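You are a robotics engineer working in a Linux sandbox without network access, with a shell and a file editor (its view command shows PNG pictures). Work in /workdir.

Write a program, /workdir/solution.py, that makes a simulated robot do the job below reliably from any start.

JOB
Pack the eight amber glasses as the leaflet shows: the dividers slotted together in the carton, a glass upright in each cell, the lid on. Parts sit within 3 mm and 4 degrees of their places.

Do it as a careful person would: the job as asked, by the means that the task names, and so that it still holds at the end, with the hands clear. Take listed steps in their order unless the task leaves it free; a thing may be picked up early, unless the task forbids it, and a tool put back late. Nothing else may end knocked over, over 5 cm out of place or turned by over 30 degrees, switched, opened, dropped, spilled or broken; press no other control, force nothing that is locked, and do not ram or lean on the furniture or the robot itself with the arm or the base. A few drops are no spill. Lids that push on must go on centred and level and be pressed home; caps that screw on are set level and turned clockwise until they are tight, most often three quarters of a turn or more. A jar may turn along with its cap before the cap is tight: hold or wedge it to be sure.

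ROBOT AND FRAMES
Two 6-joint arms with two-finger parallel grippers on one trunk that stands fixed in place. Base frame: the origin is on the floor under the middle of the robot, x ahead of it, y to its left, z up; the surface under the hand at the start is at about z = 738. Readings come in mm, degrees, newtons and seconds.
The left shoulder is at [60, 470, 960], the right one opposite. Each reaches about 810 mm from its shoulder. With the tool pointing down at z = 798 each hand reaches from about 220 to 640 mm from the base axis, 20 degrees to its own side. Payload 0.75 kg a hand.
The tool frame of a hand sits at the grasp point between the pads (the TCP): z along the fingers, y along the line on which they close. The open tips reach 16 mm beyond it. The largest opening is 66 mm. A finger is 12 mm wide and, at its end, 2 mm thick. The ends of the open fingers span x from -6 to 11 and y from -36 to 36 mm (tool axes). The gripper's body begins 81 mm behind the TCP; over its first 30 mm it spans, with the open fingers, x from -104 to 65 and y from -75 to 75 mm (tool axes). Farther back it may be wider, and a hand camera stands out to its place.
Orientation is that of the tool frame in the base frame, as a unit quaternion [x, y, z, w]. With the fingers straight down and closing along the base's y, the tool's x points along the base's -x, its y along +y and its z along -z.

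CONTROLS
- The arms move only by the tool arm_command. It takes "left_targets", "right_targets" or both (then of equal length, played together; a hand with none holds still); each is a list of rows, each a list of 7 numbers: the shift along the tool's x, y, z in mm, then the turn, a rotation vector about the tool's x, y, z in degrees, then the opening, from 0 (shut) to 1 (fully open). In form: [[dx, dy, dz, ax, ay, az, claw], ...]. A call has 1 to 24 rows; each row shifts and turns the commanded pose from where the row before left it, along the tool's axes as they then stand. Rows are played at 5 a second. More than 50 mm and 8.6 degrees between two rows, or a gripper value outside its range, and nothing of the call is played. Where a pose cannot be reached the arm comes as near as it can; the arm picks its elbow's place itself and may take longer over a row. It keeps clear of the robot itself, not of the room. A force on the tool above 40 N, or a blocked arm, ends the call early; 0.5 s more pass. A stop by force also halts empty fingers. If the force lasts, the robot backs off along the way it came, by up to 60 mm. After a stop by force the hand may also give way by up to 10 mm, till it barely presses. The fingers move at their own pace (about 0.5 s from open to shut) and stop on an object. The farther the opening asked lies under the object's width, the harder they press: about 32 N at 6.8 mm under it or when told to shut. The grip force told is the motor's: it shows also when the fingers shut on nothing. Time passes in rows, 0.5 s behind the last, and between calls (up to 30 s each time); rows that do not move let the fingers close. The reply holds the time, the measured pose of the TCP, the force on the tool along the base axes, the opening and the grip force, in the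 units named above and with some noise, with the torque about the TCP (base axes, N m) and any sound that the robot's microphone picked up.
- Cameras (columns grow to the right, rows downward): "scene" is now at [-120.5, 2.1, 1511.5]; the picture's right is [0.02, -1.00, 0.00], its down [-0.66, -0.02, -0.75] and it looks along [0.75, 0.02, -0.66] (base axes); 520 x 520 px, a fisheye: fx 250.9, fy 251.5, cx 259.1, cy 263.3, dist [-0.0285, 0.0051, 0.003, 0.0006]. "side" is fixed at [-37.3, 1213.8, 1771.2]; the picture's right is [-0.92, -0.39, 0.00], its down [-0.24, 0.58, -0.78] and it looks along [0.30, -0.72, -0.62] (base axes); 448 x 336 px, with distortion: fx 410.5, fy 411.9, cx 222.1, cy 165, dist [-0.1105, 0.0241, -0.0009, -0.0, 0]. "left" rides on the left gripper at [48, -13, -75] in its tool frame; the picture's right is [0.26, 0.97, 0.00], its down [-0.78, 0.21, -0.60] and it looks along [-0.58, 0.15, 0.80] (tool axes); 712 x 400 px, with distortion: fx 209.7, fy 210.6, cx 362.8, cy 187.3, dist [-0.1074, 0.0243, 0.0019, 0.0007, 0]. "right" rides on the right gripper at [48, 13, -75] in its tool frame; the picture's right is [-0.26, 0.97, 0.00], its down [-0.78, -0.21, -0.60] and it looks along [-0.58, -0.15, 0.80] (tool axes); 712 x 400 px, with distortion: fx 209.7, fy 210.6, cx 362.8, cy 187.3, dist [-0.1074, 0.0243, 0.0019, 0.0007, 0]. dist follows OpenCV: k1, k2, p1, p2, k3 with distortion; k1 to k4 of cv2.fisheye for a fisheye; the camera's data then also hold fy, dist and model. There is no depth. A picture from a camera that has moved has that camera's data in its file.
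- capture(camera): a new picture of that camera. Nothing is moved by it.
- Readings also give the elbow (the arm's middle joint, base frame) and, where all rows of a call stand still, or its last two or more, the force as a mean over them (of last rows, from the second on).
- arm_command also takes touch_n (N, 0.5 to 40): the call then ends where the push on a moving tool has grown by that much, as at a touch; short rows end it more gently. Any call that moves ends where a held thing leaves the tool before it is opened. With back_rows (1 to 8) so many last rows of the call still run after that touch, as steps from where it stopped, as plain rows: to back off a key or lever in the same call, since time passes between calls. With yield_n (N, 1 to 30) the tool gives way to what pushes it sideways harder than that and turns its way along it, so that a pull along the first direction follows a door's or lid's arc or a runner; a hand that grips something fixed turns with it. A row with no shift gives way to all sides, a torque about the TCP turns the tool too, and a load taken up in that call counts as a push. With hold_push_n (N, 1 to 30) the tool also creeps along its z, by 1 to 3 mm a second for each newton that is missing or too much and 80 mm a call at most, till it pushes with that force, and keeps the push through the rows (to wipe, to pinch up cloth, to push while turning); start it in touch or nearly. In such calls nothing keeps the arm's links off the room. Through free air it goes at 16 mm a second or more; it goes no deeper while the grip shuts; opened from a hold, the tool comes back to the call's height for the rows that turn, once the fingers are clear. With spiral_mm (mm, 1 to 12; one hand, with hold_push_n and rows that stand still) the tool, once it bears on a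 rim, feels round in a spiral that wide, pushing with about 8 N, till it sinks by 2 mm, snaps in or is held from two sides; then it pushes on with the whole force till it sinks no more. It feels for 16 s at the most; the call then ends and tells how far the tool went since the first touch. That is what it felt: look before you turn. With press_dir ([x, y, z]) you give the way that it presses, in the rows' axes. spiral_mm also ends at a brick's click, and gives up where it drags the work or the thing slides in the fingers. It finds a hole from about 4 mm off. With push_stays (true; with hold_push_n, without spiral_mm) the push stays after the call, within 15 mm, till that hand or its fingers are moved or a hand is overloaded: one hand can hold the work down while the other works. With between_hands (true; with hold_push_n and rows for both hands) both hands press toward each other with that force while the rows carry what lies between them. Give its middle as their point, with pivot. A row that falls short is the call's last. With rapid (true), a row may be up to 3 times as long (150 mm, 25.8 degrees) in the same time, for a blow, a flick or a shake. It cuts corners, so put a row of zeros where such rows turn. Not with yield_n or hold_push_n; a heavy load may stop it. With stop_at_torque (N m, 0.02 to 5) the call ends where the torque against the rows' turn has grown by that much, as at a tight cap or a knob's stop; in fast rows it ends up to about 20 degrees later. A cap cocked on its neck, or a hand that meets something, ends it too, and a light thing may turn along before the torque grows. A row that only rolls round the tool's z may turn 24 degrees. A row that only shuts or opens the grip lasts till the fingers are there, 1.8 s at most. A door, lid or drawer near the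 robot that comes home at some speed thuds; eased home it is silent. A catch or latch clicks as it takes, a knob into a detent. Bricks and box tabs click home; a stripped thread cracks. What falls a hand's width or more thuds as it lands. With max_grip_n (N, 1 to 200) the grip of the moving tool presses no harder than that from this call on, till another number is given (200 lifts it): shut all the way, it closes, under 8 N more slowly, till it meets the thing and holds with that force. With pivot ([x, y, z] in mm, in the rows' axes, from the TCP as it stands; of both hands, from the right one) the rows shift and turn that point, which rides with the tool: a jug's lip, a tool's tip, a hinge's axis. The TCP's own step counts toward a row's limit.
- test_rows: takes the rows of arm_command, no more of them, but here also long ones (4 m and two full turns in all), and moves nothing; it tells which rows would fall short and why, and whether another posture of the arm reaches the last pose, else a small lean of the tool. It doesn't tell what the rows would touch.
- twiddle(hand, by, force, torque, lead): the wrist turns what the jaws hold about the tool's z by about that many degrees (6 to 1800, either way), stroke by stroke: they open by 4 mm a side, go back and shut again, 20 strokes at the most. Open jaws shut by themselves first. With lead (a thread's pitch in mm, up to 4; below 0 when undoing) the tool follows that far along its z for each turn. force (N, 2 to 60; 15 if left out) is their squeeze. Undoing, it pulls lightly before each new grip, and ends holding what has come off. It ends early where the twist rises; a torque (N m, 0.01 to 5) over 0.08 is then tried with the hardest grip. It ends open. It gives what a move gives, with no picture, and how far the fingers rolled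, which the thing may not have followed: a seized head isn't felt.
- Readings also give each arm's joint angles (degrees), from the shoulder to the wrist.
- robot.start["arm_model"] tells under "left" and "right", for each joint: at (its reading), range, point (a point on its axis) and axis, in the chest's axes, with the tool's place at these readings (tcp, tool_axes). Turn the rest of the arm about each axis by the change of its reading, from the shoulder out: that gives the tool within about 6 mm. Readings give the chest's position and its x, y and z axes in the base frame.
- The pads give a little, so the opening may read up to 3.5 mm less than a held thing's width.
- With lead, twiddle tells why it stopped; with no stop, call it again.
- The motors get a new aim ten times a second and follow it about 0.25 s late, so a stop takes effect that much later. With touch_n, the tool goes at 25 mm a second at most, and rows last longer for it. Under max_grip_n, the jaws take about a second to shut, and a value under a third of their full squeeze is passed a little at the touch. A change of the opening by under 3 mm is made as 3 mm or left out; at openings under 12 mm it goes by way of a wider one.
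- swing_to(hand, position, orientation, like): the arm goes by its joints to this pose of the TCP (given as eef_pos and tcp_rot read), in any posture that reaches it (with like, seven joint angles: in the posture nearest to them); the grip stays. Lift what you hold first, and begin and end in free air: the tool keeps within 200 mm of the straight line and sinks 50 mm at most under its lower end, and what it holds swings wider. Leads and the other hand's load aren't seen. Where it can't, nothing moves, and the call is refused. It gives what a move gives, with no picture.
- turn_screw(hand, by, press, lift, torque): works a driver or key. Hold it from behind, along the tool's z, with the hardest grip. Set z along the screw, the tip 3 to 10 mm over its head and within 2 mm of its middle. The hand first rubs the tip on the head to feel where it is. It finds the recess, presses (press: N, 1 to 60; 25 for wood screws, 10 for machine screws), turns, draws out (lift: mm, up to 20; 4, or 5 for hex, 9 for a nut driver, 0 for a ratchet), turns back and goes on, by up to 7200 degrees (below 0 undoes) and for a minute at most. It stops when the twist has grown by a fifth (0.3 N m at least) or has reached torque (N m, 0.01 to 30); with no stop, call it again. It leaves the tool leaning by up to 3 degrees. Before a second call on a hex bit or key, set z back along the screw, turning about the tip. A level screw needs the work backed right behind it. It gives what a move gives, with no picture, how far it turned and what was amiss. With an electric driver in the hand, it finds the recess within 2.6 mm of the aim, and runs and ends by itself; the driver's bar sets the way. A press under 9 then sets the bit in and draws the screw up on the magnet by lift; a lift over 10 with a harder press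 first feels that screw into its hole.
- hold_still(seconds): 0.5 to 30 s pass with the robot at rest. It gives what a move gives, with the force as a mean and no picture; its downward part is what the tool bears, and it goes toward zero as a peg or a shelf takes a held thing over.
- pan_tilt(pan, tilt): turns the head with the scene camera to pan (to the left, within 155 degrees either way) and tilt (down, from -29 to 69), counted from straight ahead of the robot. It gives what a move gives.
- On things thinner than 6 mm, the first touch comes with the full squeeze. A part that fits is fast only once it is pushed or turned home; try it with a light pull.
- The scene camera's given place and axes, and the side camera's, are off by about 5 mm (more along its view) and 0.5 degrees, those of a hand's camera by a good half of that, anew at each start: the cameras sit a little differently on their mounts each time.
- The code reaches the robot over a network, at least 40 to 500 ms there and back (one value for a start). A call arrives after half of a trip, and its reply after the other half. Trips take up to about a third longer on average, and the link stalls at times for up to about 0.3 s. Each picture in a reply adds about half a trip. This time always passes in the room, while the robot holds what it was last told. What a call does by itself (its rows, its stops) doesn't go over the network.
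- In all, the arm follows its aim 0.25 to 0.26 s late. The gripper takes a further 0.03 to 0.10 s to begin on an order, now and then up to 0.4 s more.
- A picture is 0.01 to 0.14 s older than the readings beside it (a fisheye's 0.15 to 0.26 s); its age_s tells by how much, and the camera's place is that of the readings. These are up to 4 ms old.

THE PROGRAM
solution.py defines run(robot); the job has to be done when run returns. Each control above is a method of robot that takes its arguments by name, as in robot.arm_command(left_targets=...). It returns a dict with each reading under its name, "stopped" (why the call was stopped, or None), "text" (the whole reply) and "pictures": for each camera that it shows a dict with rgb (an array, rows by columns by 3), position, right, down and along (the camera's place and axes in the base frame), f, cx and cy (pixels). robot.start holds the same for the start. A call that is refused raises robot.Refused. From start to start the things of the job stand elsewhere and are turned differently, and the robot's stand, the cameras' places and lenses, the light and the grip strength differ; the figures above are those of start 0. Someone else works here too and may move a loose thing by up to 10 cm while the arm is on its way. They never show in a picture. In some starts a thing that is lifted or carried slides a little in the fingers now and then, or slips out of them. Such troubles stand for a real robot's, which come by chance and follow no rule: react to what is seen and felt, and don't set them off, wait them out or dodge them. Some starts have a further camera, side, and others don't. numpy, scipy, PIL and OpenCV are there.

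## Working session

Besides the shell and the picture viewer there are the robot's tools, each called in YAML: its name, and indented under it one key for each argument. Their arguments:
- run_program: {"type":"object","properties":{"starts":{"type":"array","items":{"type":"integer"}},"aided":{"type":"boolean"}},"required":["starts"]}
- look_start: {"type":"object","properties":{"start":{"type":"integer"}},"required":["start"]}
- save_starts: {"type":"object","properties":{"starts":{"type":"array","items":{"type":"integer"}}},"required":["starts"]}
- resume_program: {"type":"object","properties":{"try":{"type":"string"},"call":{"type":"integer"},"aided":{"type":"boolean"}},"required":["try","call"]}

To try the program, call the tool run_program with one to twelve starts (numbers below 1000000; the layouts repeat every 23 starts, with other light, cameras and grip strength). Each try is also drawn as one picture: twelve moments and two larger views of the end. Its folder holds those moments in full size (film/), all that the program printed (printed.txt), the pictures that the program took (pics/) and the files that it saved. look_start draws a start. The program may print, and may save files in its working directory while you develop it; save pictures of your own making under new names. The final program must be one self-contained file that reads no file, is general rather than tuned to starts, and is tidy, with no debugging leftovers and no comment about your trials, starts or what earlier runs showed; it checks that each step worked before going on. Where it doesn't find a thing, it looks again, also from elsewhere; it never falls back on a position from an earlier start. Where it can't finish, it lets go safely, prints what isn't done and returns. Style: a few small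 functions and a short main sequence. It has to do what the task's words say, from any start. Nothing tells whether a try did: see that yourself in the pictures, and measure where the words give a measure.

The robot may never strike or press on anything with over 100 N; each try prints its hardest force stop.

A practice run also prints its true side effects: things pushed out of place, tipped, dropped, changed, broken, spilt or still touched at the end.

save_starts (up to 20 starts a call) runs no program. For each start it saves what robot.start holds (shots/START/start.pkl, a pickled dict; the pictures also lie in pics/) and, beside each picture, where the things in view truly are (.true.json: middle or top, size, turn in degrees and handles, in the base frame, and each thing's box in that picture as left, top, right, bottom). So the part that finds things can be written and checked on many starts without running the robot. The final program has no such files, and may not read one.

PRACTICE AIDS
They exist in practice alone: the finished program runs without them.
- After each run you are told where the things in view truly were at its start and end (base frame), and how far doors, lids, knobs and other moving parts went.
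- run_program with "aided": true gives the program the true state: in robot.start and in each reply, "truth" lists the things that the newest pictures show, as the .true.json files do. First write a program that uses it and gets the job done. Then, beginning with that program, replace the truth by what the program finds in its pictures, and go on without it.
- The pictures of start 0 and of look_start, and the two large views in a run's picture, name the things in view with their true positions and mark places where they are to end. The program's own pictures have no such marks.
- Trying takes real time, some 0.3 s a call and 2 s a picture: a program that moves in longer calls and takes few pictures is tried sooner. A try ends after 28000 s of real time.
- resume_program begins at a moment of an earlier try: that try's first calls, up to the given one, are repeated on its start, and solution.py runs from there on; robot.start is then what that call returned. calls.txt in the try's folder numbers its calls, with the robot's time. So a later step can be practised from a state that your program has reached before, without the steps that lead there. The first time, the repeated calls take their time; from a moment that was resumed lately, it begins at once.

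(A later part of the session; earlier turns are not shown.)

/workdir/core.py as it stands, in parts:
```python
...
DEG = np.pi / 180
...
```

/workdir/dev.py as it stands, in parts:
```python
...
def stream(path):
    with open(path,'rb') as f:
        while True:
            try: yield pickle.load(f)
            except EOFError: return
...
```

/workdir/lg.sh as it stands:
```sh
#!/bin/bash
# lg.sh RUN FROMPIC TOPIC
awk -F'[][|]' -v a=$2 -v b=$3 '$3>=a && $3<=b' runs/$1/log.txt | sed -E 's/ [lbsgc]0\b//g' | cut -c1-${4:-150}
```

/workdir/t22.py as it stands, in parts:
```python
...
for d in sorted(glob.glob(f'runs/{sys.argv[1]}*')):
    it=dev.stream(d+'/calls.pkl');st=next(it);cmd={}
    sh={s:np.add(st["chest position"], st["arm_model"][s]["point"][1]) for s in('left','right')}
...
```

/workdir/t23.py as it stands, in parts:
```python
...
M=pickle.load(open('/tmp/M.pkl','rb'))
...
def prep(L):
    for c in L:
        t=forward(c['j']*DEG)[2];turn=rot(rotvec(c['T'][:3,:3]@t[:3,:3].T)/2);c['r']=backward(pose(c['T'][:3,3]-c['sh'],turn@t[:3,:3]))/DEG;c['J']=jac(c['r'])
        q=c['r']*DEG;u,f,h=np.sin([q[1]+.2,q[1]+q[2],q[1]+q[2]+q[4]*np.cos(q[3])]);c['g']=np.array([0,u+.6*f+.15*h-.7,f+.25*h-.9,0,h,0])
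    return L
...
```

```bash
cd /workdir && ./lg.sh 018_start115 34 54 210 | grep -v settle; echo; ./lg.sh 018_start114 176 191 210; echo;  ./lg.sh 018_start109 70 125 170; grep -h INSPECT runs/018*/log.txt
```

```text
[133|34] == CARRY short right cost 2.3 slant 10 [506 -220.1] [314.6 -60]
[136|35]  see l88 b45 s39 s37 short 25 e22,9 [-.4 -.1 0 -.2 0 -.3]
[138|36]  see l85 b32 s43 s40 short 39 e35,24 [.4 .1 0 .1 0 .2]
[143|36] at [-.3 1 -.7 -.4 0 -.2]
[144|36] grip 2.9
[150|38]  see carton 54/65 e452,356,357 long 21/28 e80,69,59 [0 0 0 0 0 -0.] short 38/52 e64,46,46 [.5 .8 .8 .3 -.3 -.2]
[150|38] offset [1.5 1.9 143.4 .5 -.3 0]
[160|40]  see carton 45/67 e445,350,350 l76 long 47/23 e97,77,89 [-.1 -.1 -.2 -.1 0 0] short 23/34 e21,17,14 [-.2 .1 -.4 .1 .2 0]
[160|40] offset [-.1 -.8 60.9 .2 .3 .1]
[163|42]  see carton 48/70 e486,384,386 l79 long 47/19 e98,75,77 [-.2 -.2 -.1 -.2 0 0] short 25/20 e10,13,14 [-.7 .1 -.3 .1 .6 -.1]
[163|42] offset [-.4 0 46.9 .1 .9 .1]
[166|44]  see carton 58/63 e531,420,422 l79 long 50/26 e99,76,79 [0 -.6 -.2 -.4 0 0] short 32/24 e22,13,14 [.9 0 .7 0 -1.1 -.1]
[166|44] offset [.6 -1 15.2 0 -.8 0]
[171|44] down [.5 .9 -.3 .2 -.2 -.2]
[176|46]  see c51 c59 l36 l29 short 42/27 e46,34,41 [-.1 .1 -.3 0 0 .5]
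[176|46] END [.4 1 -.3 0 0 .3] TRUE [0 2 0.] 0
[177|47] == CARRY short right cost 2.3 slant 10 [502.2 -252] [314.6 .7]
[181|48]  see l85 b44 s39 short 35 e27,17 [-.3 0 0 0 0 -.1]
[183|49]  see l75 b44 s55 short 42 e38,26 [-.1 .1 0 .1 0 0]
[188|49] at [-.6 -.3 .1 .1 .1 .1]
[189|49] grip 2.9
[195|51]  see carton 51/64 e423,334,333 long 15/20 e52,38,39 [0 0 0 0 0 0.] short 25/38 e46,32,33 [.6 -.3 1.1 -.3 0 -.4] s57
[195|51] TROUBLE a part is not where it should be
[200|52] locate long [1.21, .92, .87, .89] [783.5 -167.9 744.8 72 64.8 64.8]
[200|52] == CARRY short right cost .8 slant 10 [315.2 -.6] [314.5 .8]
[206|54]  see carton 48/66 e414,326,324 long SLID 0/6 e-27,-24,-24 [0 0 0 0 0 -0.] short 24/38 e40,20,29 [0 0 0 0 0 0.] s48
[206|54] TROUBLE a part is not where it should be

[819|177]  see carton 0/34 e123,92,92 lid 83/49 e191,149,152 [-.3 .2 0 .3 0 0] l28
[819|177] offset [2.9 1 79.2 .3 -.3 .2]
[823|177]  settle [1.1 -1 .9] [-.6 .7 0] [-.4 -1.3 -2.5] [.9 .1 1.7]
[827|177]  settle [-.1 -1.3 -2.4] [-1.6 -.4 .7] [-1.1 .5 -.6] [-.3 .3 -1]
[829|179]  see carton 0/27 e54,39,39 lid 81/47 e190,148,150 [0 0 0 0 .1 0]
[829|179] offset [.5 .2 40 0 -.1 0]
[832|181]  see carton 0/22 e32,21,21 lid 81/75 e214,167,169 [0 0 0 0 0 -0.]
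[832|181] TROUBLE a part is not where it should be
[836|182] locate carton [] 
[839|183]  see l2
[839|183] locate carton [1.33] [374.6 -86.5 729.9 0 0 174]
[839|183] == CARRY lid right cost .5 slant 0 [276.5 -449.8] [378.4 -90.3]
[845|185]  see carton 0/37 e136,106,106 lid 78/47 e186,145,145 [-.1 .1 -6.6 .1 .1 -.1] l30
[845|185] offset [2.7 2 75.1 .1 -.2 .4]
[849|185]  settle [-1.5 -.3 -.9] [-.1 -.3 -3.3] [.2 0 1.5] [-1.4 -1 1.3]
[853|185]  settle [-.5 -.2 1.4] [-.6 -.2 -.2] [-1.5 -1.3 -1.9] [0 0 -1.4]
[855|187]  see carton 0/25 e55,38,38 lid 82/50 e195,151,151 [0 0 -.4 0 -.1 0]
[855|187] offset [0 .4 39.3 .2 -.3 .1]
[858|189]  see carton 0/22 e30,19,19 lid 81/77 e220,172,170 [-.1 0 -.1 0 -.1 0]
[858|189] offset [0 .8 20.2 -.2 -.1 .1]
[862|189]  settle [0 -.8 .8] [-.3 -.8 -.5] [-.1 -.5 .1] [0 -.4 .8]
[863|189] down [-1.3 -.8 -.7 -.3 .3 0]
[868|191]  see c40 lid 82/63 e243,190,190 [.4 .5 0 .1 0 0]
[868|191] END [-.8 -.3 0 .1 0 0] TRUE [0 -1 1.1] 0
[870|191] FINISHED

[253|70]  see carton 51 e175,139 long 46 e57,41 [0 0 0 0 0 0.] short 58 e31,17 [0 0 0 0 0 -0.] short 52 e32,22 [0 0 0 0 0 -0.] short 72 e31,21 [0 0 0 0 0 -0.]
[253|70] INSPECT l[.3 -.2].1=[1 0.]0 s[-.1 -.4].1=[1 -.3]0 s[.4 1.4]-.6=[1 1.3]-1 s[-.1 -.2]-.3=[1 0.]0
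[254|71] == CARRY glass left cost 2.3 slant 36 [685.2 207.1] [339.8 -147.5]
[256|72]  see glass 72 e45,32 [1.1 .2 -.1 0 0 0]
[258|73]  see glass 55 e49,35 [-.7 .2 0 0 0 0] g70
[263|73]  settle [-1.4 .1 -1.7] [.3 -2 .5] [.3 -.4 .6] [-.3 .3 1.8]
[263|73] at [-.7 .2 -1.7 .2 .1 0]
[264|73] grip 39.5
[269|75]  see carton 74/55 e170,130,131 l50 l86 l61 s29 glass 61/50 e72,54,52 [.2 -.3 .5 -.4 -.4 0]
[269|75] offset [-5.5 -1.8 112.1 0 .3 -.3]
[273|75]  settle [-.4 .6 -.8] [1.9 .8 -.6] [-.1 -.4 -.5] [-.2 .8 -2.3]
[277|75]  settle [-1.5 0 -1.9] [-.4 .1 -.3] [1.3 .2 -1] [-3.2 -.1 -2.5]
[281|75]  settle [.5 1.2 -.8] [-.7 .3 -1] [-.3 -1.2 1] [-.1 -.4 .1]
[283|77]  see carton 78/60 e251,198,197 l48 l85 b57 l73 l56 s65 s59 glass SLID 50/57 e39,48,50 [-1.6 1.3 5.8 .4 .5 0]
[283|77] offset [-1.5 1 69.5 .4 .6 -.1]
[286|79]  see carton 81/56 e247,195,192 l75 l87 b71 l47 l72 s73 s87 glass 56/31 e51,37,38 [-.4 .1 0 0 .2 0]
[286|79] offset [-1 1 11.1 .3 .5 .1]
[290|79]  settle [-.2 .7 -2] [-1.3 1.1 -1] [-.7 -1 .4] [-.6 -1.4 3.1]
[294|79]  settle [-.1 2.8 -6.1] [.3 1.5 -.7] [-.1 1.7 -1.7] [-.8 1.2 -.3]
[298|79]  settle [.2 -.9 .1] [-2.4 .7 -2.2] [.1 -.3 .3] [-.1 .7 -.4]
[299|79] down [-.4 1 -.2 .2 .1 0]
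[304|81]  see c84 c55 l76 l87 b70 l44 s54 glass 70/42 e51,37,36 [-.4 .3 -.4 0 0 0]
[304|81] END [-.8 1.3 -.4 0 0 0] TRUE [-.3 1 0] 0
[305|82] == CARRY glass left cost 1.6 slant 20 [660.5 384.5] [339.6 -87]
[310|83]  see glass 57 e30,20 [-.4 -.1 0 0 0 0]
[312|84]  see glass 40 e30,20 [-.6 -.1 0 0 0 0]
[317|84]  settle [-.3 .4 1.2] [1.4 -.5 1] [-.4 -.5 -1.5] [.5 .7 .2]
[317|84] at [-.3 .8 -.1 -.2 0 0]
[318|84] grip 40.2
[324|86]  see carton 70/66 e364,287,287 l89 l46 l37 s63 s24 glass 52/42 e42,30,32 [1.2 .9 3 .4 .3 0]
[324|86] offset [-1.5 -1.9 116.4 .6 .6 0]
[328|86]  settle [-1.1 1.3 -.6] [-1.4 1.8 -4.1] [1.3 .9 .3] [.1 -1.3 -.9]
[332|86]  settle [-.7 -.2 -1.7] [-.8 0 0] [-.3 .1 .5] [-.1 -.6 .8]
[334|88]  see carton 80/66 e412,324,324 l73 l87 l64 l40 s65 s42 g58 glass 53/49 e48,35,35 [-.1 -.1 .2 -.2 0 0]
[334|88] offset [-.2 -.6 64.7 -.2 0 .1]
[337|90]  see carton 80/67 e443,351,351 l72 l87 b59 l50 l40 s45 s76 s68 g46 glass 53/20 e46,32,33 [-.1 -.1 .2 -.1 0 0]
[337|90] offset [.1 -.2 12.4 -.1 0 0]
[341|90]  settle [-1.5 .9 -2.1] [0 -.5 .8] [-3 3.5 -5.1] [-.1 -1.9 1.2]
[345|90]  settle [-.3 -.7 -1.7] [-.4 2.9 -.3] [-.5 -.3 -1.2] [-1.3 -.2 .6]
[349|90]  settle [-1.5 -.2 -2.8] [-.5 -.5 1.2] [.5 .2 .9] [1 .8 -.7]
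[353|90]  settle [-.7 1.6 -2.1] [.6 -.7 1.3] [-1 1 -.8] [-.6 .5 -.8]
[354|90] down [.4 -.6 -.4 -.1 -.1 0]
[359|92]  see c80 c64 l79 l87 l58 l44 s72 s36 g65 glass 64/39 e42,29,31 [-.9 .1 -.1 0 0 0]
[359|92] END [-.5 -.5 -.1 0 0 0] TRUE [-.7 -.7 0] 0
[360|93] == CARRY glass left cost 1.7 slant 20 [594.5 121.1] [340 -27.1]
[363|94]  see glass 59 e36,25 [-.1 -.2 0 0 0 0] g90
[365|95]  see glass 46 e41,28 [-.2 .1 0 0 0 0] g91
[370|95]  settle [.2 -.2 -1.2] [-.2 .5 -.8] [.2 -.2 .5] [-.8 1 -.8]
[374|95]  settle [-1.9 .6 -1.4] [.6 -1.4 2] [-1.9 .5 -3.4] [-.4 -.4 -.5]
[374|95] at [.3 -.5 .4 0 .1 0]
[375|95] grip 41.6
[380|97]  see carton 81/58 e329,260,260 l41 l47 s28 s33 s56 s64 glass 68/60 e65,48,49 [.4 .3 .5 .3 -.6 0]
[380|97] offset [-4 -2.4 113 .7 -.4 -.4]
[384|97]  settle [.8 -.4 1.2] [.6 -.2 .2] [-.3 -.4 -.4] [-1.3 -.4 0]
[388|97]  settle [1.1 1.6 -3.3] [.5 0 0] [-.4 1 .4] [-1.5 .2 -.1]
[392|97]  settle [-.2 -1 1.4] [0 .2 -1] [-.3 .7 .3] [-1.2 0 -1.2]
[396|97]  settle [.5 -1.1 2.2] [-.4 .2 -.6] [-.3 1.5 -2.7] [-1 .3 -1]
[398|99]  see carton 63/60 e330,259,261 l65 l47 s35 s37 s53 s69 glass 53/43 e48,35,38 [.1 0 -.2 0 0 0] g49
[398|99] offset [-.8 -.4 63 0 .2 .1]
[401|101]  see carton 80/60 e356,281,280 l57 l48 s35 s38 s78 s48 glass 63/54 e62,46,46 [0 -.1 .1 -.1 -.1 0] g50
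[401|101] offset [.4 -.8 12.8 -.2 -.2 0]
[405|101]  settle [-.2 -.8 1.9] [2.7 -2.1 2.8] [.6 -.7 .2] [-1.3 2.2 -2.7]
[409|101]  settle [-.7 1.9 -4.1] [2.6 -2 4.1] [-2.4 .2 -1.3] [-1.5 .8 -1]
[413|101]  settle [-1.2 1.7 -1.8] [-.2 .1 .7] [-.4 .1 .6] [-1.3 -1.4 .1]
[417|101]  settle [-.9 1 -1.5] [.5 .8 1.1] [1 -.4 -.1] [.1 1.1 -1.8]
[418|101] down [-.4 .6 -.6 -.2 .3 .2]
[423|103]  see c78 c63 l51 l45 s27 s45 s45 s65 glass 62/31 e40,28,28 [-.9 .6 -.1 0 0 0] g45
[423|103] END [-1.2 1.1 -.1 0 0 .2] TRUE [-1 1.7 0] 0
[424|104] == CARRY glass left cost 1.4 slant 10 [529.7 165.7] [340.2 32.9]
[427|105]  see c96 glass 55 e32,22 [-.6 .1 0 0 0 0]
[429|106]  see c94 g73 glass 51 e43,30 [.3 0 0 0 0 0] g76
[434|106]  settle [.5 -.2 .5] [.2 -.2 .6] [-.1 .1 .2] [0 -.9 -1.6]
[434|106] at [-.3 -.6 1.7 .2 .1 -.1]
[435|106] grip 41.3
[440|108]  see carton 66/55 e255,199,199 b60 l33 l46 s74 s32 s33 s45 g69 glass 54/46 e50,35,40 [.3 -.7 0 -.4 -.3 0]
[440|108] offset [-3.2 -1.6 116.1 -.1 -.2 -.3]
[444|108]  settle [-.1 -1.3 -.1] [-.2 -.1 -.4] [-1 1.4 -1] [.3 .4 -.8]
[446|110]  see carton 62/59 e258,201,202 b60 l55 l44 s13 s80 s30 s37 s43 g69 g57 glass 67/43 e52,38,39 [0 -.1 -.1 0 0 0] g79
[446|110] offset [.4 -.1 63.1 .1 0 .1]
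[449|112]  see carton 51/58 e252,197,198 b61 l68 l40 s83 s20 s18 s54 g70 g42 glass 67/53 e53,38,38 [0 .1 -.1 .2 0 0] g70
[449|112] offset [.9 .6 12.6 .2 -.2 .2]
[453|112]  settle [.6 1.1 .1] [-1.3 -.5 -1] [-1.2 0 0] [-.1 .2 -.2]
[454|112] down [-.8 .5 -.9 .1 .1 .2]
[459|114]  see c66 c58 b61 l47 l56 s71 s31 s28 s51 g69 g53 glass 44/47 e35,28,22 [-.2 0 -.1 0 -.1 0]
[459|114] END [-1 .4 -.1 0 -.1 .2] TRUE [-1.2 .7 0] 0
[460|115] == CARRY glass left cost 2.5 slant 28 [440.2 137.5] [279.8 -146.7]
[463|116]  see c75 g75 glass 75 e46,32 [.3 -.2 0 0 0 0]
[465|117]  see g81 glass 54 e54,39 [0 0 0 0 0 0.]
[470|117]  settle [.3 -1 1.4] [.3 -.7 .6] [0 .4 -.4] [-1 .3 -1.7]
[474|117]  settle [-1.1 -.7 .9] [-1.8 -1.4 .7] [-.1 -.4 .3] [.4 .6 0]
[474|117] at [-.2 .6 .1 0 .1 0]
[475|117] grip 41.6
[481|119]  see carton 46/62 e154,118,117 l54 l85 l38 s70 g67 glass 71/51 e83,63,68 [.1 .2 -.6 -.3 -.4 0]
[481|119] offset [-3.5 -5 111 -.2 0 -.3]
[485|119]  settle [-.6 -.5 -.3] [-.8 .6 -2.2] [-.3 .9 -.4] [.7 -1.4 .3]
[489|119]  settle [0 .1 -.7] [1 -1.7 3] [-.8 2.1 -2.1] [-1.3 2.7 -3.7]
[493|119]  settle [.4 .3 -.4] [.1 -1.4 1.1] [-.5 1.2 -2.8] [-.3 1 -1.5]
[497|119]  settle [.2 .2 -1.2] [0 1.3 -.5] [1.2 -2.5 3] [-.5 .8 -1.4]
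[499|121]  see carton 54/62 e169,129,131 l77 l86 l45 s70 g59 g58 glass 55/53 e72,54,56 [0 .1 0 .1 0 0]
[499|121] offset [-1.2 .2 62.4 .1 .1 .3]
[502|123]  see carton 43/63 e173,131,134 l82 l85 b54 l52 s68 s85 g39 g47 glass 76/30 e65,49,40 [-.4 .1 -.1 .1 .2 0]
[502|123] offset [-.3 1.2 11.5 .4 .3 .1]
[506|123]  settle [1.4 .1 .7] [-.7 .5 -2.2] [-1.6 .6 -.8] [-.7 .7 -1.4]
[510|123]  settle [-.3 -.2 .1] [-.3 -.2 .7] [-.5 .6 -.5] [1.4 .3 -1.2]
[514|123]  settle [-.2 1.1 -.9] [-.4 2.8 -2.1] [-.6 .6 -.8] [-1.7 -.4 .2]
[518|123]  settle [-1 1.1 -3.2] [1.4 -.4 .7] [-.4 -1.3 .2] [1.1 1 -1.2]
[519|123] down [-.3 1.7 -.6 .2 .2 .3]
[524|125]  see c60 c59 l78 l85 l42 s75 g65 g61 glass 62/32 e49,36,36 [-.5 -.3 -.1 0 0 0]
[524|125] END [-.8 1.4 -.1 0 0 .3] TRUE [-.4 1.4 0] 0
[13|5] INSPECT 
[275|70] INSPECT l[.1 -.2]-.1=[0 0.]-0 s[.4 .2].3=[.1 .3]0 s[.6 .2].4=[.2 .7]1 s[0 -.9]-.0=[0 0.]0
[757|171] INSPECT l[.2 .1]-.1=[0 0.]-0 s[.5 .5].3=[.1 .2]0 s[.5 .2].5=[.2 .8]1 s[.5 .8].0=[0 0.]0 g[-.9 .1]=[-1.4 .1] g[-.9 -.8]=[-1.5 -.1] g[1.2 .5]=[1.5 .2] g[-1.2 -.6]=[-1.3 .7] g[.2 -.3]=[.5 .3] g[-1.4 0]=[-1.8 -.8] g[2.1 .6]=[2 1.8] g[-1.4 -.4]=[-.6 .4]
[13|5] INSPECT 
[253|70] INSPECT l[.3 -.2].1=[1 0.]0 s[-.1 -.4].1=[1 -.3]0 s[.4 1.4]-.6=[1 1.3]-1 s[-.1 -.2]-.3=[1 0.]0
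[787|183] INSPECT l[.8 -.6].1=[0 0.]0 s[-.1 .2]-.2=[0 -1.3]0 s[.9 1.1]-.6=[0 .3]-1 s[.1 .4]-.3=[0 0.]0 g[1 .5]=[1.2 -.5] g[1.2 .3]=[.8 .5] g[1.6 .4]=[1.2 .2] g[-.6 .6]=[-.8 -.2] g[-.2 .9]=[-1.2 1.2] g[.5 .1]=[-.2 -.2] g[1.2 .9]=[1.2 1.5] g[1.2 -.8]=[.8 -1.5]
[13|5] INSPECT 
[260|76] INSPECT l[.3 -.3].2=[0 0.]-0 s[.6 -.5].3=[1 -.4]1 s[1 .8]-.1=[1 -.6]0 s[0 .3]-.1=[0 0.]0
[793|172] INSPECT l[.1 -.1].2=[0 0.]0 s[.9 -.5].4=[1 -.4]1 s[1.1 -.1]-.1=[1 -.6]0 s[-.1 -.2]-.1=[0 0.]0 g[.1 -.7]=[.3 -.1] g[-.2 .7]=[-.3 .9] g[-1.2 -.4]=[-.7 .3] g[.7 1.4]=[.7 1.1] g[.5 -1.6]=[1.3 -1.3] g[.5 -.8]=[1.3 -.9] g[.8 .9]=[.7 1.3] g[.4 .9]=[.7 .7]
[13|5] INSPECT 
```

```bash
cd /workdir && export OPENBLAS_NUM_THREADS=1 && sed -i "s/st=next(it);cmd={}/st=next(it);cmd={s:pose(st[s+'_eef_pos'],Rotation.from_quat(st[s+'_tcp_rot']).as_matrix()) for s in('left','right')}/" t22.py && python3 t22.py 018 && python3 - <<'EOF' | ./sq
from t23 import *
import dev
L=prep(M['109','left'])
for a,b in zip(L,L[1:]):
    if 287<=b['n']<=298 or 402<=b['n']<=409 or 486<=b['n']<=497: print(b['n'],len(b['Q']),'dc0',(b['Q'][0]-a['Q'][-1])[[0,1,2,4]],'dc',(b['Q'][-1]-a['Q'][-1])[[0,1,2,4]],'dq',(b['r']-a['r'])[[0,1,2,4]],'e',(b['Q'][-1]-b['r'])[[0,1,2,4]],b['F'])
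for sn in dev.stream('runs/018_start109/snaps.pkl'):
    if sn[0] in(79,101,121): t=sn[4]['arms'][1][4]['terms'];print(t[:3],*np.split(t[3:]/DEG,[3,9,15]),sn[4]['arms'][1][0]/DEG)
EOF
```

```text
287 3 dc0 [-0. -1.8 -.2 .5] dc [-.1 -1.8 .1 -.3] dq [-.2 -0. .9 -1.2] e [-.1 -2.1 .7 -.3] [6.5 -17.6 -5.]
288 3 dc0 [.1 1.9 -.6 .1] dc [.2 2.2 -1.1 .2] dq [-0. .2 -.2 .2] e [.2 -.1 -.2 -.3] [-6.1 16.9 1.4]
289 3 dc0 [-0. -0. 0. -.2] dc [.1 .3 -.1 -.6] dq [0. .6 -.9 .2] e [.2 -.4 .5 -1.1] [-6.1 16.3 1.9]
290 3 dc0 [-0. -1.8 .6 .1] dc [0. -1.8 1.3 -.8] dq [0. -0. .1 -.2] e [.2 -2.2 1.8 -1.7] [4.5 -14. -4.]
291 3 dc0 [-0. -0. -.1 .6] dc [0. -.7 .4 .8] dq [.1 -.6 1.4 -.5] e [.1 -2.3 .9 -.3] [7.1 -18.7 -7.2]
292 3 dc0 [-.2 2.1 -.7 -0.] dc [-.3 2.2 -1.5 .3] dq [-0. .2 -.9 .8] e [-.2 -.3 .3 -.8] [-6.1 16.6 1.2]
293 3 dc0 [0. 0. .7 -0.] dc [-.1 .2 .9 -.7] dq [0. -0. .9 -1.1] e [-.2 -.1 .3 -.4] [.8 -.8 1.6]
294 3 dc0 [0. -0. -.5 .1] dc [-0. .4 -1.2 .3] dq [-0. .2 -.3 .2] e [-.2 .1 -.6 -.2] [-5.9 16.1 1.6]
295 4 dc0 [0. -2. 0. -0.] dc [-0. -2.6 -.4 .8] dq [-.2 -.3 -1. 1.1] e [-.1 -2.2 -0. -.5] [3. -7.2 -6.4]
296 3 dc0 [.1 2. .8 -.1] dc [.3 2.1 1.3 -.7] dq [-0. -0. 1. -.8] e [.2 -.1 .3 -.4] [-.1 .3 1.9]
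297 3 dc0 [-0. -0. -.5 -0.] dc [.1 .3 -.9 -0.] dq [.1 .4 -.6 .1] e [.2 -.2 -.1 -.5] [-4.9 11.5 1.6]
298 3 dc0 [-0. 0. .8 0.] dc [-0. .2 1. -.3] dq [0. -.1 .8 -.8] e [.1 .1 .1 0.] [1.5 -2.4 2.8]
402 3 dc0 [-0. -.1 -.5 .2] dc [-0. .2 -.7 .4] dq [0. .1 -0. 0.] e [.2 .4 -.4 .1] [-.7 .6 2.2]
403 3 dc0 [0. -0. 0. -.3] dc [-0. .5 0. -.5] dq [-0. .3 .1 -.9] e [.2 .6 -.5 .4] [1.4 -.7 3.4]
404 3 dc0 [-0. -.1 0. -.1] dc [0. .4 0. .2] dq [0. .5 -.1 .2] e [.2 .5 -.4 .5] [-.9 .6 2.4]
405 3 dc0 [-0. 0. .7 -.4] dc [0. .2 .8 -.6] dq [0. .4 .2 .1] e [.2 .3 .3 -.2] [.9 -.6 3.9]
406 4 dc0 [0. -1.8 -.6 .2] dc [-0. -2.7 -.9 1.] dq [0. -.6 -.2 .7] e [.2 -1.8 -.4 -0.] [-.8 -.8 -7.3]
407 3 dc0 [0. 0. 0. -.2] dc [-0. -0. 0. -.6] dq [0. -.4 -0. -.7] e [.2 -1.4 -.4 .1] [6.3 -10.8 -6.2]
408 3 dc0 [-.2 1.7 .7 -.1] dc [-.3 2.3 .8 -.1] dq [-.1 .6 .3 -.1] e [0. .3 .1 .1] [-.6 -1. 2.3]
409 3 dc0 [.2 0. -.5 -0.] dc [.3 .2 -.6 -.3] dq [-0. .2 .1 -.3] e [.3 .3 -.6 .1] [-2.7 6.1 2.2]
486 3 dc0 [-0. -1.9 -0. .2] dc [-0. -2.6 -.2 1.2] dq [0. -.8 .2 .6] e [.6 -2. -.4 .2] [2.9 -5.9 -5.6]
487 3 dc0 [-.3 1.9 .1 -.4] dc [-.4 2.2 0. -.5] dq [-0. 0. -.1 -.4] e [.2 .1 -.3 0.] [.1 -1.9 1.5]
488 3 dc0 [-0. -0. .8 -0.] dc [-0. .3 1. -.2] dq [-0. .2 .9 -.2] e [.3 .2 -.1 .1] [.1 1.3 1.5]
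489 3 dc0 [.1 -0. -.4 -0.] dc [.2 .2 -.7 -.3] dq [0. .5 -.3 .2] e [.4 -.1 -.5 -.4] [-6.5 13.9 .4]
490 4 dc0 [-0. -1.9 0. .3] dc [0. -2.6 -.8 1.] dq [0. -.6 -.9 .8] e [.4 -2.1 -.3 -.2] [.8 -1.2 -6.9]
491 3 dc0 [-0. 2. .8 -.2] dc [-0. 2. 1.1 -.7] dq [-0. .3 -.1 -.3] e [.4 -.3 .9 -.6] [.4 -1.7 3.8]
492 3 dc0 [-0. -1.9 -0. 0.] dc [-0. -1.9 .7 -.5] dq [0. -0. 1.1 -.8] e [.4 -2.1 .4 -.3] [8.4 -21.3 -1.9]
493 3 dc0 [-0. 2. -.5 -.1] dc [-0. 2.1 -.7 -.2] dq [-0. .1 -0. -.1] e [.4 -.2 -.2 -.5] [-7. 16.1 -1.2]
494 4 dc0 [-0. -1.9 0. .3] dc [0. -2.4 -.8 1.4] dq [0. -.5 -.5 .7] e [.4 -2. -.6 .2] [4.8 -10.2 -4.5]
495 3 dc0 [-0. 1.9 .1 -0.] dc [-0. 2.2 -.1 -.1] dq [0. .1 .1 0.] e [.4 0. -.7 .2] [-7.3 17.3 -2.]
496 3 dc0 [0. -0. .1 -.3] dc [-0. .2 .1 -.7] dq [-0. .2 -.4 -.5] e [.4 -0. -.2 -.1] [-1.3 4.7 1.5]
497 3 dc0 [-0. -0. .7 -0.] dc [-0. .1 1.4 -.3] dq [-0. .1 1. -.4] e [.4 0. .2 0.] [.8 -1.9 2.9]
[-1.6 1.9 .3] [.6 .9 -0.] [0. -.1 .2 .3 -.1 -.2] [0. -.7 -.6 0. .1 -.1] [.1 .5 .4 .1 .1 .1] [-69.7 54.8 54. 22.2 40.4 -36.3]
[-1.2 1.7 0.] [.6 .9 0.] [.1 -0. -.1 -0. -0. .1] [0. -.8 -.6 0. .1 -0.] [.1 .6 .3 .1 .1 .1] [-60.2 38.6 78.6 -.9 43.2 1.8]
[-1.2 1.5 .3] [.6 .9 .1] [.2 .1 -.5 -.3 .4 .3] [0. -.8 -.6 0. .1 0.] [.1 .6 .3 .1 .1 .1] [-69.4 48. 53. -3.4 51.8 8.4]
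```

```bash
cd /workdir && ls && wc -l src/*.py && cat src/a_geometry.py src/b_shapes.py src/c_belief.py
```

```text
__pycache__
build.py
casesA.pkl
casesB.pkl
core.py
core_old.py
dev.py
dry.py
e1.py
e2.py
e3.py
e4.py
ed.py
exact.py
f2.pkl
f5.pkl
fit0.py
kin.py
lg.sh
mont.py
pics
runs
sh.py
shots
sm.sh
solution.py
sq
src
start0
t1.py
t10.py
t11.py
t12.py
t13.py
t14.py
t15.py
t16.py
t17.py
t18.py
t19.py
t2.py
t20.py
t21.py
t22.py
t23.py
t24.py
t25.py
t3.py
t4.py
t5.py
t6.py
t7.py
t8.py
t9.py
v
vis.py
which
x1.py
x2.py
x3.py
  100 src/a_geometry.py
  160 src/b_shapes.py
   74 src/c_belief.py
  222 src/d_view.py
  202 src/e_arm.py
  181 src/f_bench.py
  121 src/g_plan.py
  131 src/h_handle.py
  114 src/i_job.py
 1305 total
"""Packs eight glasses as the leaflet shows: long divider, short dividers, two rows of glasses, lid.

The edges of the known parts are matched in every picture. One Kalman filter keeps the places of
the parts together with the errors of the arms and cameras, so each look also calibrates the robot.
Lengths are in mm, angles in radians, poses are 4 x 4 matrices.
"""
import itertools
from collections import namedtuple
from contextlib import suppress

import cv2
import numpy as np
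from scipy.linalg import block_diag, eigh
from scipy.ndimage import gaussian_filter1d
from scipy.spatial import ConvexHull
from scipy.spatial.transform import Rotation

# ---------------------------------------------------------------- geometry

DEG = np.pi / 180
DOWN = np.diag([-1.0, 1.0, -1.0])
norm = np.linalg.norm


def rot(vector):
    return cv2.Rodrigues(np.array(vector, float))[0]


def rot_y(angle):
    return rot([0, angle, 0])


def rot_z(angle):
    return rot([0, 0, angle])


def rotvec(R):
    return Rotation.from_matrix(R).as_rotvec()


def pose(place=(0, 0, 0), R=None):
    T = np.eye(4)
    T[:3, 3] = place
    if R is not None:
        T[:3, :3] = R
    return T


def flat(x, y, yaw=0.0, z=0.0):
    return pose([x, y, z], rot_z(yaw))


def inv(T):
    return pose(-T[:3, 3] @ T[:3, :3], T[:3, :3].T)


def apply(T, points):
    return np.asarray(points) @ T[:3, :3].T + T[:3, 3]


def twist(six):
    return pose(six[:3], rot(six[3:]))


def untwist(T):
    return np.r_[T[:3, 3], rotvec(T[:3, :3])]


def between(a, b, step):
    """Poses on the straight way from a to b; a degree counts as 6 mm."""
    change = untwist(inv(a) @ b)
    count = int(max(norm(change[:3]), 6 * norm(change[3:]) / DEG) / step) + 1
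    return [a @ twist(change * i / count) for i in range(1, count)] + [b]


def raised(T, height):
    return pose([0, 0, height]) @ T


def wrap(angle, period=2 * np.pi):
    return (angle + period / 2) % period - period / 2


def bearing(vector):
    return np.arctan2(vector[1], vector[0])


def lean(T):
    return np.arccos(np.clip(T[2, 2], -1, 1))


def grid(xs, ys, z=0.0):
    return np.array(list(itertools.product(xs, ys, [z])), float)


def spread(shift, degrees, about=pose()):
    """The root of the covariance of a pose that varies along and about some axes."""
    axes = about[:3, :3]
    moves = np.block([[axes, np.cross(about[:3, 3], axes.T).T], [0 * axes, axes]])
    return moves * np.r_[np.ones(3) * shift, np.ones(3) * degrees * DEG]
# ---------------------------------------------------------------- shapes

BACK, TOP, WALL, AMBER, ROBOT = range(5)        # what a line of sight can end on
FLOOR, RIM, LEDGE = 4.0, 60.0, 26.7             # heights in the carton
GLASS_HEIGHT, GLASS_FOOT, GLASS_RIM = 80.0, 18.7, 21.5
DIVIDER_HEIGHT, PITCH = 52.0, 60.0
LID_HEIGHT, HANDLE_TOP = 64.0, 89.3


def corners(a, b, z, x=0, y=0):
    return [(x + a, y + b, z), (x - a, y + b, z), (x - a, y - b, z), (x + a, y - b, z)]


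def box(a, b, low, high, x=0, y=0):
    return corners(a, b, low, x, y) + corners(a, b, high, x, y)


def loop(points):
    return list(zip(points, points[1:] + points[:1]))


def box_lines(a, b, low, high):
    under, over = corners(a, b, low), corners(a, b, high)
    return loop(under) + loop(over) + list(zip(under, over))


def plate(profile, half):
    return [(x, y, z) for y in (half, -half) for x, z in profile]


def plate_lines(profile, half):
    points, n = plate(profile, half), len(profile)
    return loop(points[:n]) + loop(points[n:]) + list(zip(points[:n], points[n:]))


def circle(radius, z, angles):
    return np.c_[radius * np.cos(angles), radius * np.sin(angles), np.full(len(angles), z)]


def along(lines, step):
    """Points and directions at even steps along line segments."""
    points, directions = [np.zeros((0, 3))], [np.zeros((0, 3))]
    for a, b in np.array(lines, float):
        n = max(1, round(norm(b - a) / step))
        points.append(a + np.outer((np.arange(n) + 0.5) / n, b - a))
        directions.append(np.tile((b - a) / norm(b - a), (n, 1)))
    return np.vstack(points), np.vstack(directions)


class Shape:
    """A union of convex solids, and the edges of it that show in a picture."""

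    def __init__(self, solids, lines=(), tones=None, step=3.0):
        self.solids = [np.array(solid, float) for solid in solids]
        self.planes = [np.unique(ConvexHull(s).equations.round(4), axis=0) for s in self.solids]
        self.tones = tones or [WALL] * len(solids)
        self.lines, self.step = np.reshape(lines, (-1, 2, 3)), step
        self.points, self.directions = along(lines, step)
        self.vertices = np.vstack(self.solids)
        self.middle = (self.vertices.min(0) + self.vertices.max(0)) / 2
        self.radius = norm(self.vertices - self.middle, axis=1).max()

    def edges(self, eye):
        return self.points, self.directions

    def samples(self, outward):
        """A few edge points of the shape, grown or shrunk by so much."""
        points = self.points[np.linspace(0, len(self.points) - 1, 64).astype(int)]
        return self.middle + (points - self.middle) * np.maximum(0, 1 + 2 * outward / np.ptp(self.vertices, axis=0))

    def distance(self, points):
        return np.min([(points @ p[:, :3].T + p[:, 3]).max(-1) for p in self.planes], axis=0)

    def cast(self, eye, rays):
        """For each solid: how far along each ray it is met, the normal there, and its tone."""
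        for planes, tone in zip(self.planes, self.tones):
            rate = rays @ planes[:, :3].T + 1e-9
            t = -(planes[:, :3] @ eye + planes[:, 3] + 0.15) / rate
            enter = np.where(rate < 0, t, -np.inf)
            first, last = enter.max(1), np.where(rate > 0, t, np.inf).min(1)
            yield np.where((first < last) & (first > 0), first, np.inf), planes[enter.argmax(1), :3], tone


class Tumbler(Shape):
    """A glass: its outline depends on where it is seen from."""

    def __init__(self):
        rings = self.rings(np.arange(12) * 30 * DEG)
        super().__init__([np.vstack(rings)], list(zip(*rings)), [AMBER], step=2.0)

    def edges(self, eye):
        angles = np.arange(60) * 6 * DEG
        radius = GLASS_FOOT + (GLASS_RIM - GLASS_FOOT) * eye[2] / GLASS_HEIGHT
        half = np.arccos(min(1.0, radius / (norm(eye[:2]) + 1e-6)))
        sides = bearing(eye) + np.array([-half, half] if half else [])
        points, directions = along(list(zip(*self.rings(sides))), self.step)
        return np.vstack([*self.rings(angles), points]), np.vstack(2 * [circle(1, 0, angles + 90 * DEG)] + [directions])

    @staticmethod
    def rings(angles):
        return circle(GLASS_FOOT, 0, angles), circle(GLASS_RIM, GLASS_HEIGHT, angles)


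def carton_shape():
    inner, neck, band, bevel = (118.4, 58.4), (122.4, 62.4), (127.1, 67.1), 58.2
    solids = [box(*band, 0, FLOOR)]
    for rings in ([(inner, 0), (inner, bevel), (np.add(inner, 2), RIM), (neck, bevel), (neck, 0)],
                  [(inner, 0), (inner, LEDGE), (band, LEDGE), (band, 0)]):
        sides = zip(*[loop(corners(*size, z)) for size, z in rings])
        solids += [np.reshape(side, (-1, 3)) for side in sides]
    return Shape(solids, box_lines(*band, 0, LEDGE) + box_lines(*neck, LEDGE, bevel)
                 + loop(corners(*inner, bevel)) + loop(corners(*inner, FLOOR)))


def divider_shape(half, slots, open_up):
    def level(depth):
        return DIVIDER_HEIGHT - depth if open_up else depth

    mouth, bevel, root, corner, back = (level(depth) for depth in (0, 3.5, 26.5, 49, DIVIDER_HEIGHT))
    tabs, left = [], [(-half, root), (-half, mouth)]
    for x in slots:
        tabs.append(left + [(x - 5.5, mouth), (x - 2.6, bevel), (x - 2.6, root)])
        left = [(x + 2.6, root), (x + 2.6, bevel), (x + 5.5, mouth)]
    tabs.append(left + [(half, mouth), (half, root)])
    spine = [(half, corner), (half - 3, back), (3 - half, back), (-half, corner)]
    solids = tabs + [spine + [(-half, root), (half, root)]]
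    return Shape([plate(s, 2.05) for s in solids], plate_lines(sum(tabs, []) + spine, 2.05), step=2.0)


def lid_shape():
    bar = box(32, 8.6, HANDLE_TOP - 8, HANDLE_TOP)
    legs = [plate([(32 * s, HANDLE_TOP), (28 * s, HANDLE_TOP - 8), (38 * s, LID_HEIGHT), (47 * s, LID_HEIGHT)], 8.6)
            for s in (1, -1)]
    return Shape([box(127.2, 67.4, 0, LID_HEIGHT), bar, *legs],
                 box_lines(127.2, 67.4, 0, LID_HEIGHT) + loop(corners(28, 8.6, HANDLE_TOP))[::2],
                 [WALL, BACK, BACK, BACK])


def finger_shape(side):
    tip = [(8.2, 0.5, 16.2), (-1.3, 0.3, 15.9), (8.3, 2.1, 16.2), (-1.3, 2, 15.9)]
    knee = [(19.8, 5.4, -39), (19.6, 23.2, -36.6), (-19, 23.2, -36.6), (-24.6, 6.7, -50.3)]
    heel = [(x, y, z) for x, z in ((27, -46), (26, -56), (-25, -58)) for y in (7, 26)]
    solids = [tip + knee, knee + heel, box(20, 11, -85, -58, 0, 19)]
    lines = np.array([(tip[0], tip[1]), (tip[1], knee[3]), (tip[2], knee[1])])
    return Shape([np.array(s) * [1, side, 1] for s in solids], lines * [1, side, 1], [ROBOT] * 3, step=1.0)


def group_shape(*members):
    return Shape([apply(T, solid) for shape, T in members for solid in shape.solids],
                 np.vstack([apply(T, shape.lines) for shape, T in members]))


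def robot_shape(*solids):
    return Shape(solids, tones=[ROBOT] * len(solids))


CARTON, LID, GLASS = carton_shape(), lid_shape(), Tumbler()
LONG, SHORT = divider_shape(117.4, (-PITCH, 0, PITCH), True), divider_shape(57.5, (0,), False)
BLOCK = Shape([box(40, 64, 0, 22)], box_lines(40, 64, 0, 22))
RACKED = [(shape, flat(0, y, z=8)) for shape, y in ((LONG, -48), (SHORT, -16), (SHORT, 16), (SHORT, 48))]
# ---------------------------------------------------------------- what is known


class Belief:
    """Mean and covariance of the small corrections to all frames."""

    def __init__(self):
        self.x, self.P, self.frames = np.zeros(0), np.zeros((0, 0)), []

    def add(self, frame, sigma):
        self.frames.append(frame)
        self.x = np.r_[self.x, np.zeros(len(sigma))]
        self.P = block_diag(self.P, sigma @ sigma.T)
        return np.arange(len(self.x) - len(sigma), len(self.x))

    def relation(self, a, b):
        """The pose of frame b in frame a, and its derivative by the corrections, in b's axes."""
        seen = b.seen_from(a)
        back, slope = inv(seen), np.zeros((6, len(self.x)))
        for frame in set(a.chain()) ^ set(b.chain()):
            for i in frame.index:
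                self.x[i] += 1e-3
                slope[:, i] = untwist(back @ b.seen_from(a)) / 1e-3
                self.x[i] -= 1e-3
        return seen, slope

    def fuse(self, a, b, measured, information):
        """Takes in a measurement of the pose of b in a."""
        before = self.x.copy()
        for _ in range(2):
            seen, G = self.relation(a, b)
            gain = self.P @ G.T @ np.linalg.solve(np.eye(6) + information @ G @ self.P @ G.T, information)
            self.x = before + gain @ (untwist(inv(seen) @ measured) + G @ (self.x - before))
        self.P = self.P - gain @ G @ self.P
        self.P = (self.P + self.P.T) / 2


class Frame:
    """A part, link or camera: a pose on its parent, known to within a spread."""

    def __init__(self, belief, parent, anchor, sigma=np.zeros((0, 0)), shape=None):
        self.belief, self.parent, self.anchor, self.shape = belief, parent, anchor, shape
        self.index, self.lost = belief.add(self, sigma), False

    def local(self):
        return self.anchor @ twist(self.belief.x[self.index]) if len(self.index) else self.anchor

    def pose(self):
        return self.parent.pose() @ self.local() if self.parent else self.local()

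    def seen_from(self, other):
        return inv(other.pose()) @ self.pose()

    def chain(self):
        return [self] + (self.parent.chain() if self.parent else [])

    def known(self):
        return not any(frame.lost for frame in self.chain())

    def contents(self):
        return [frame for frame in self.belief.frames if frame.parent is self and not frame.lost]

    def loosen(self, sigma, keep=1.0):
        """Allows for a move of this size that nobody saw."""
        i, belief = self.index, self.belief
        belief.x[i] *= keep
        belief.P[i] *= keep
        belief.P[:, i] *= keep
        belief.P[np.ix_(i, i)] += sigma @ sigma.T

    def attach(self, parent, sigma, anchor=None):
        self.anchor = self.seen_from(parent) if anchor is None else anchor
        self.parent, self.lost = parent, False
        self.loosen(sigma, keep=0.0)
```

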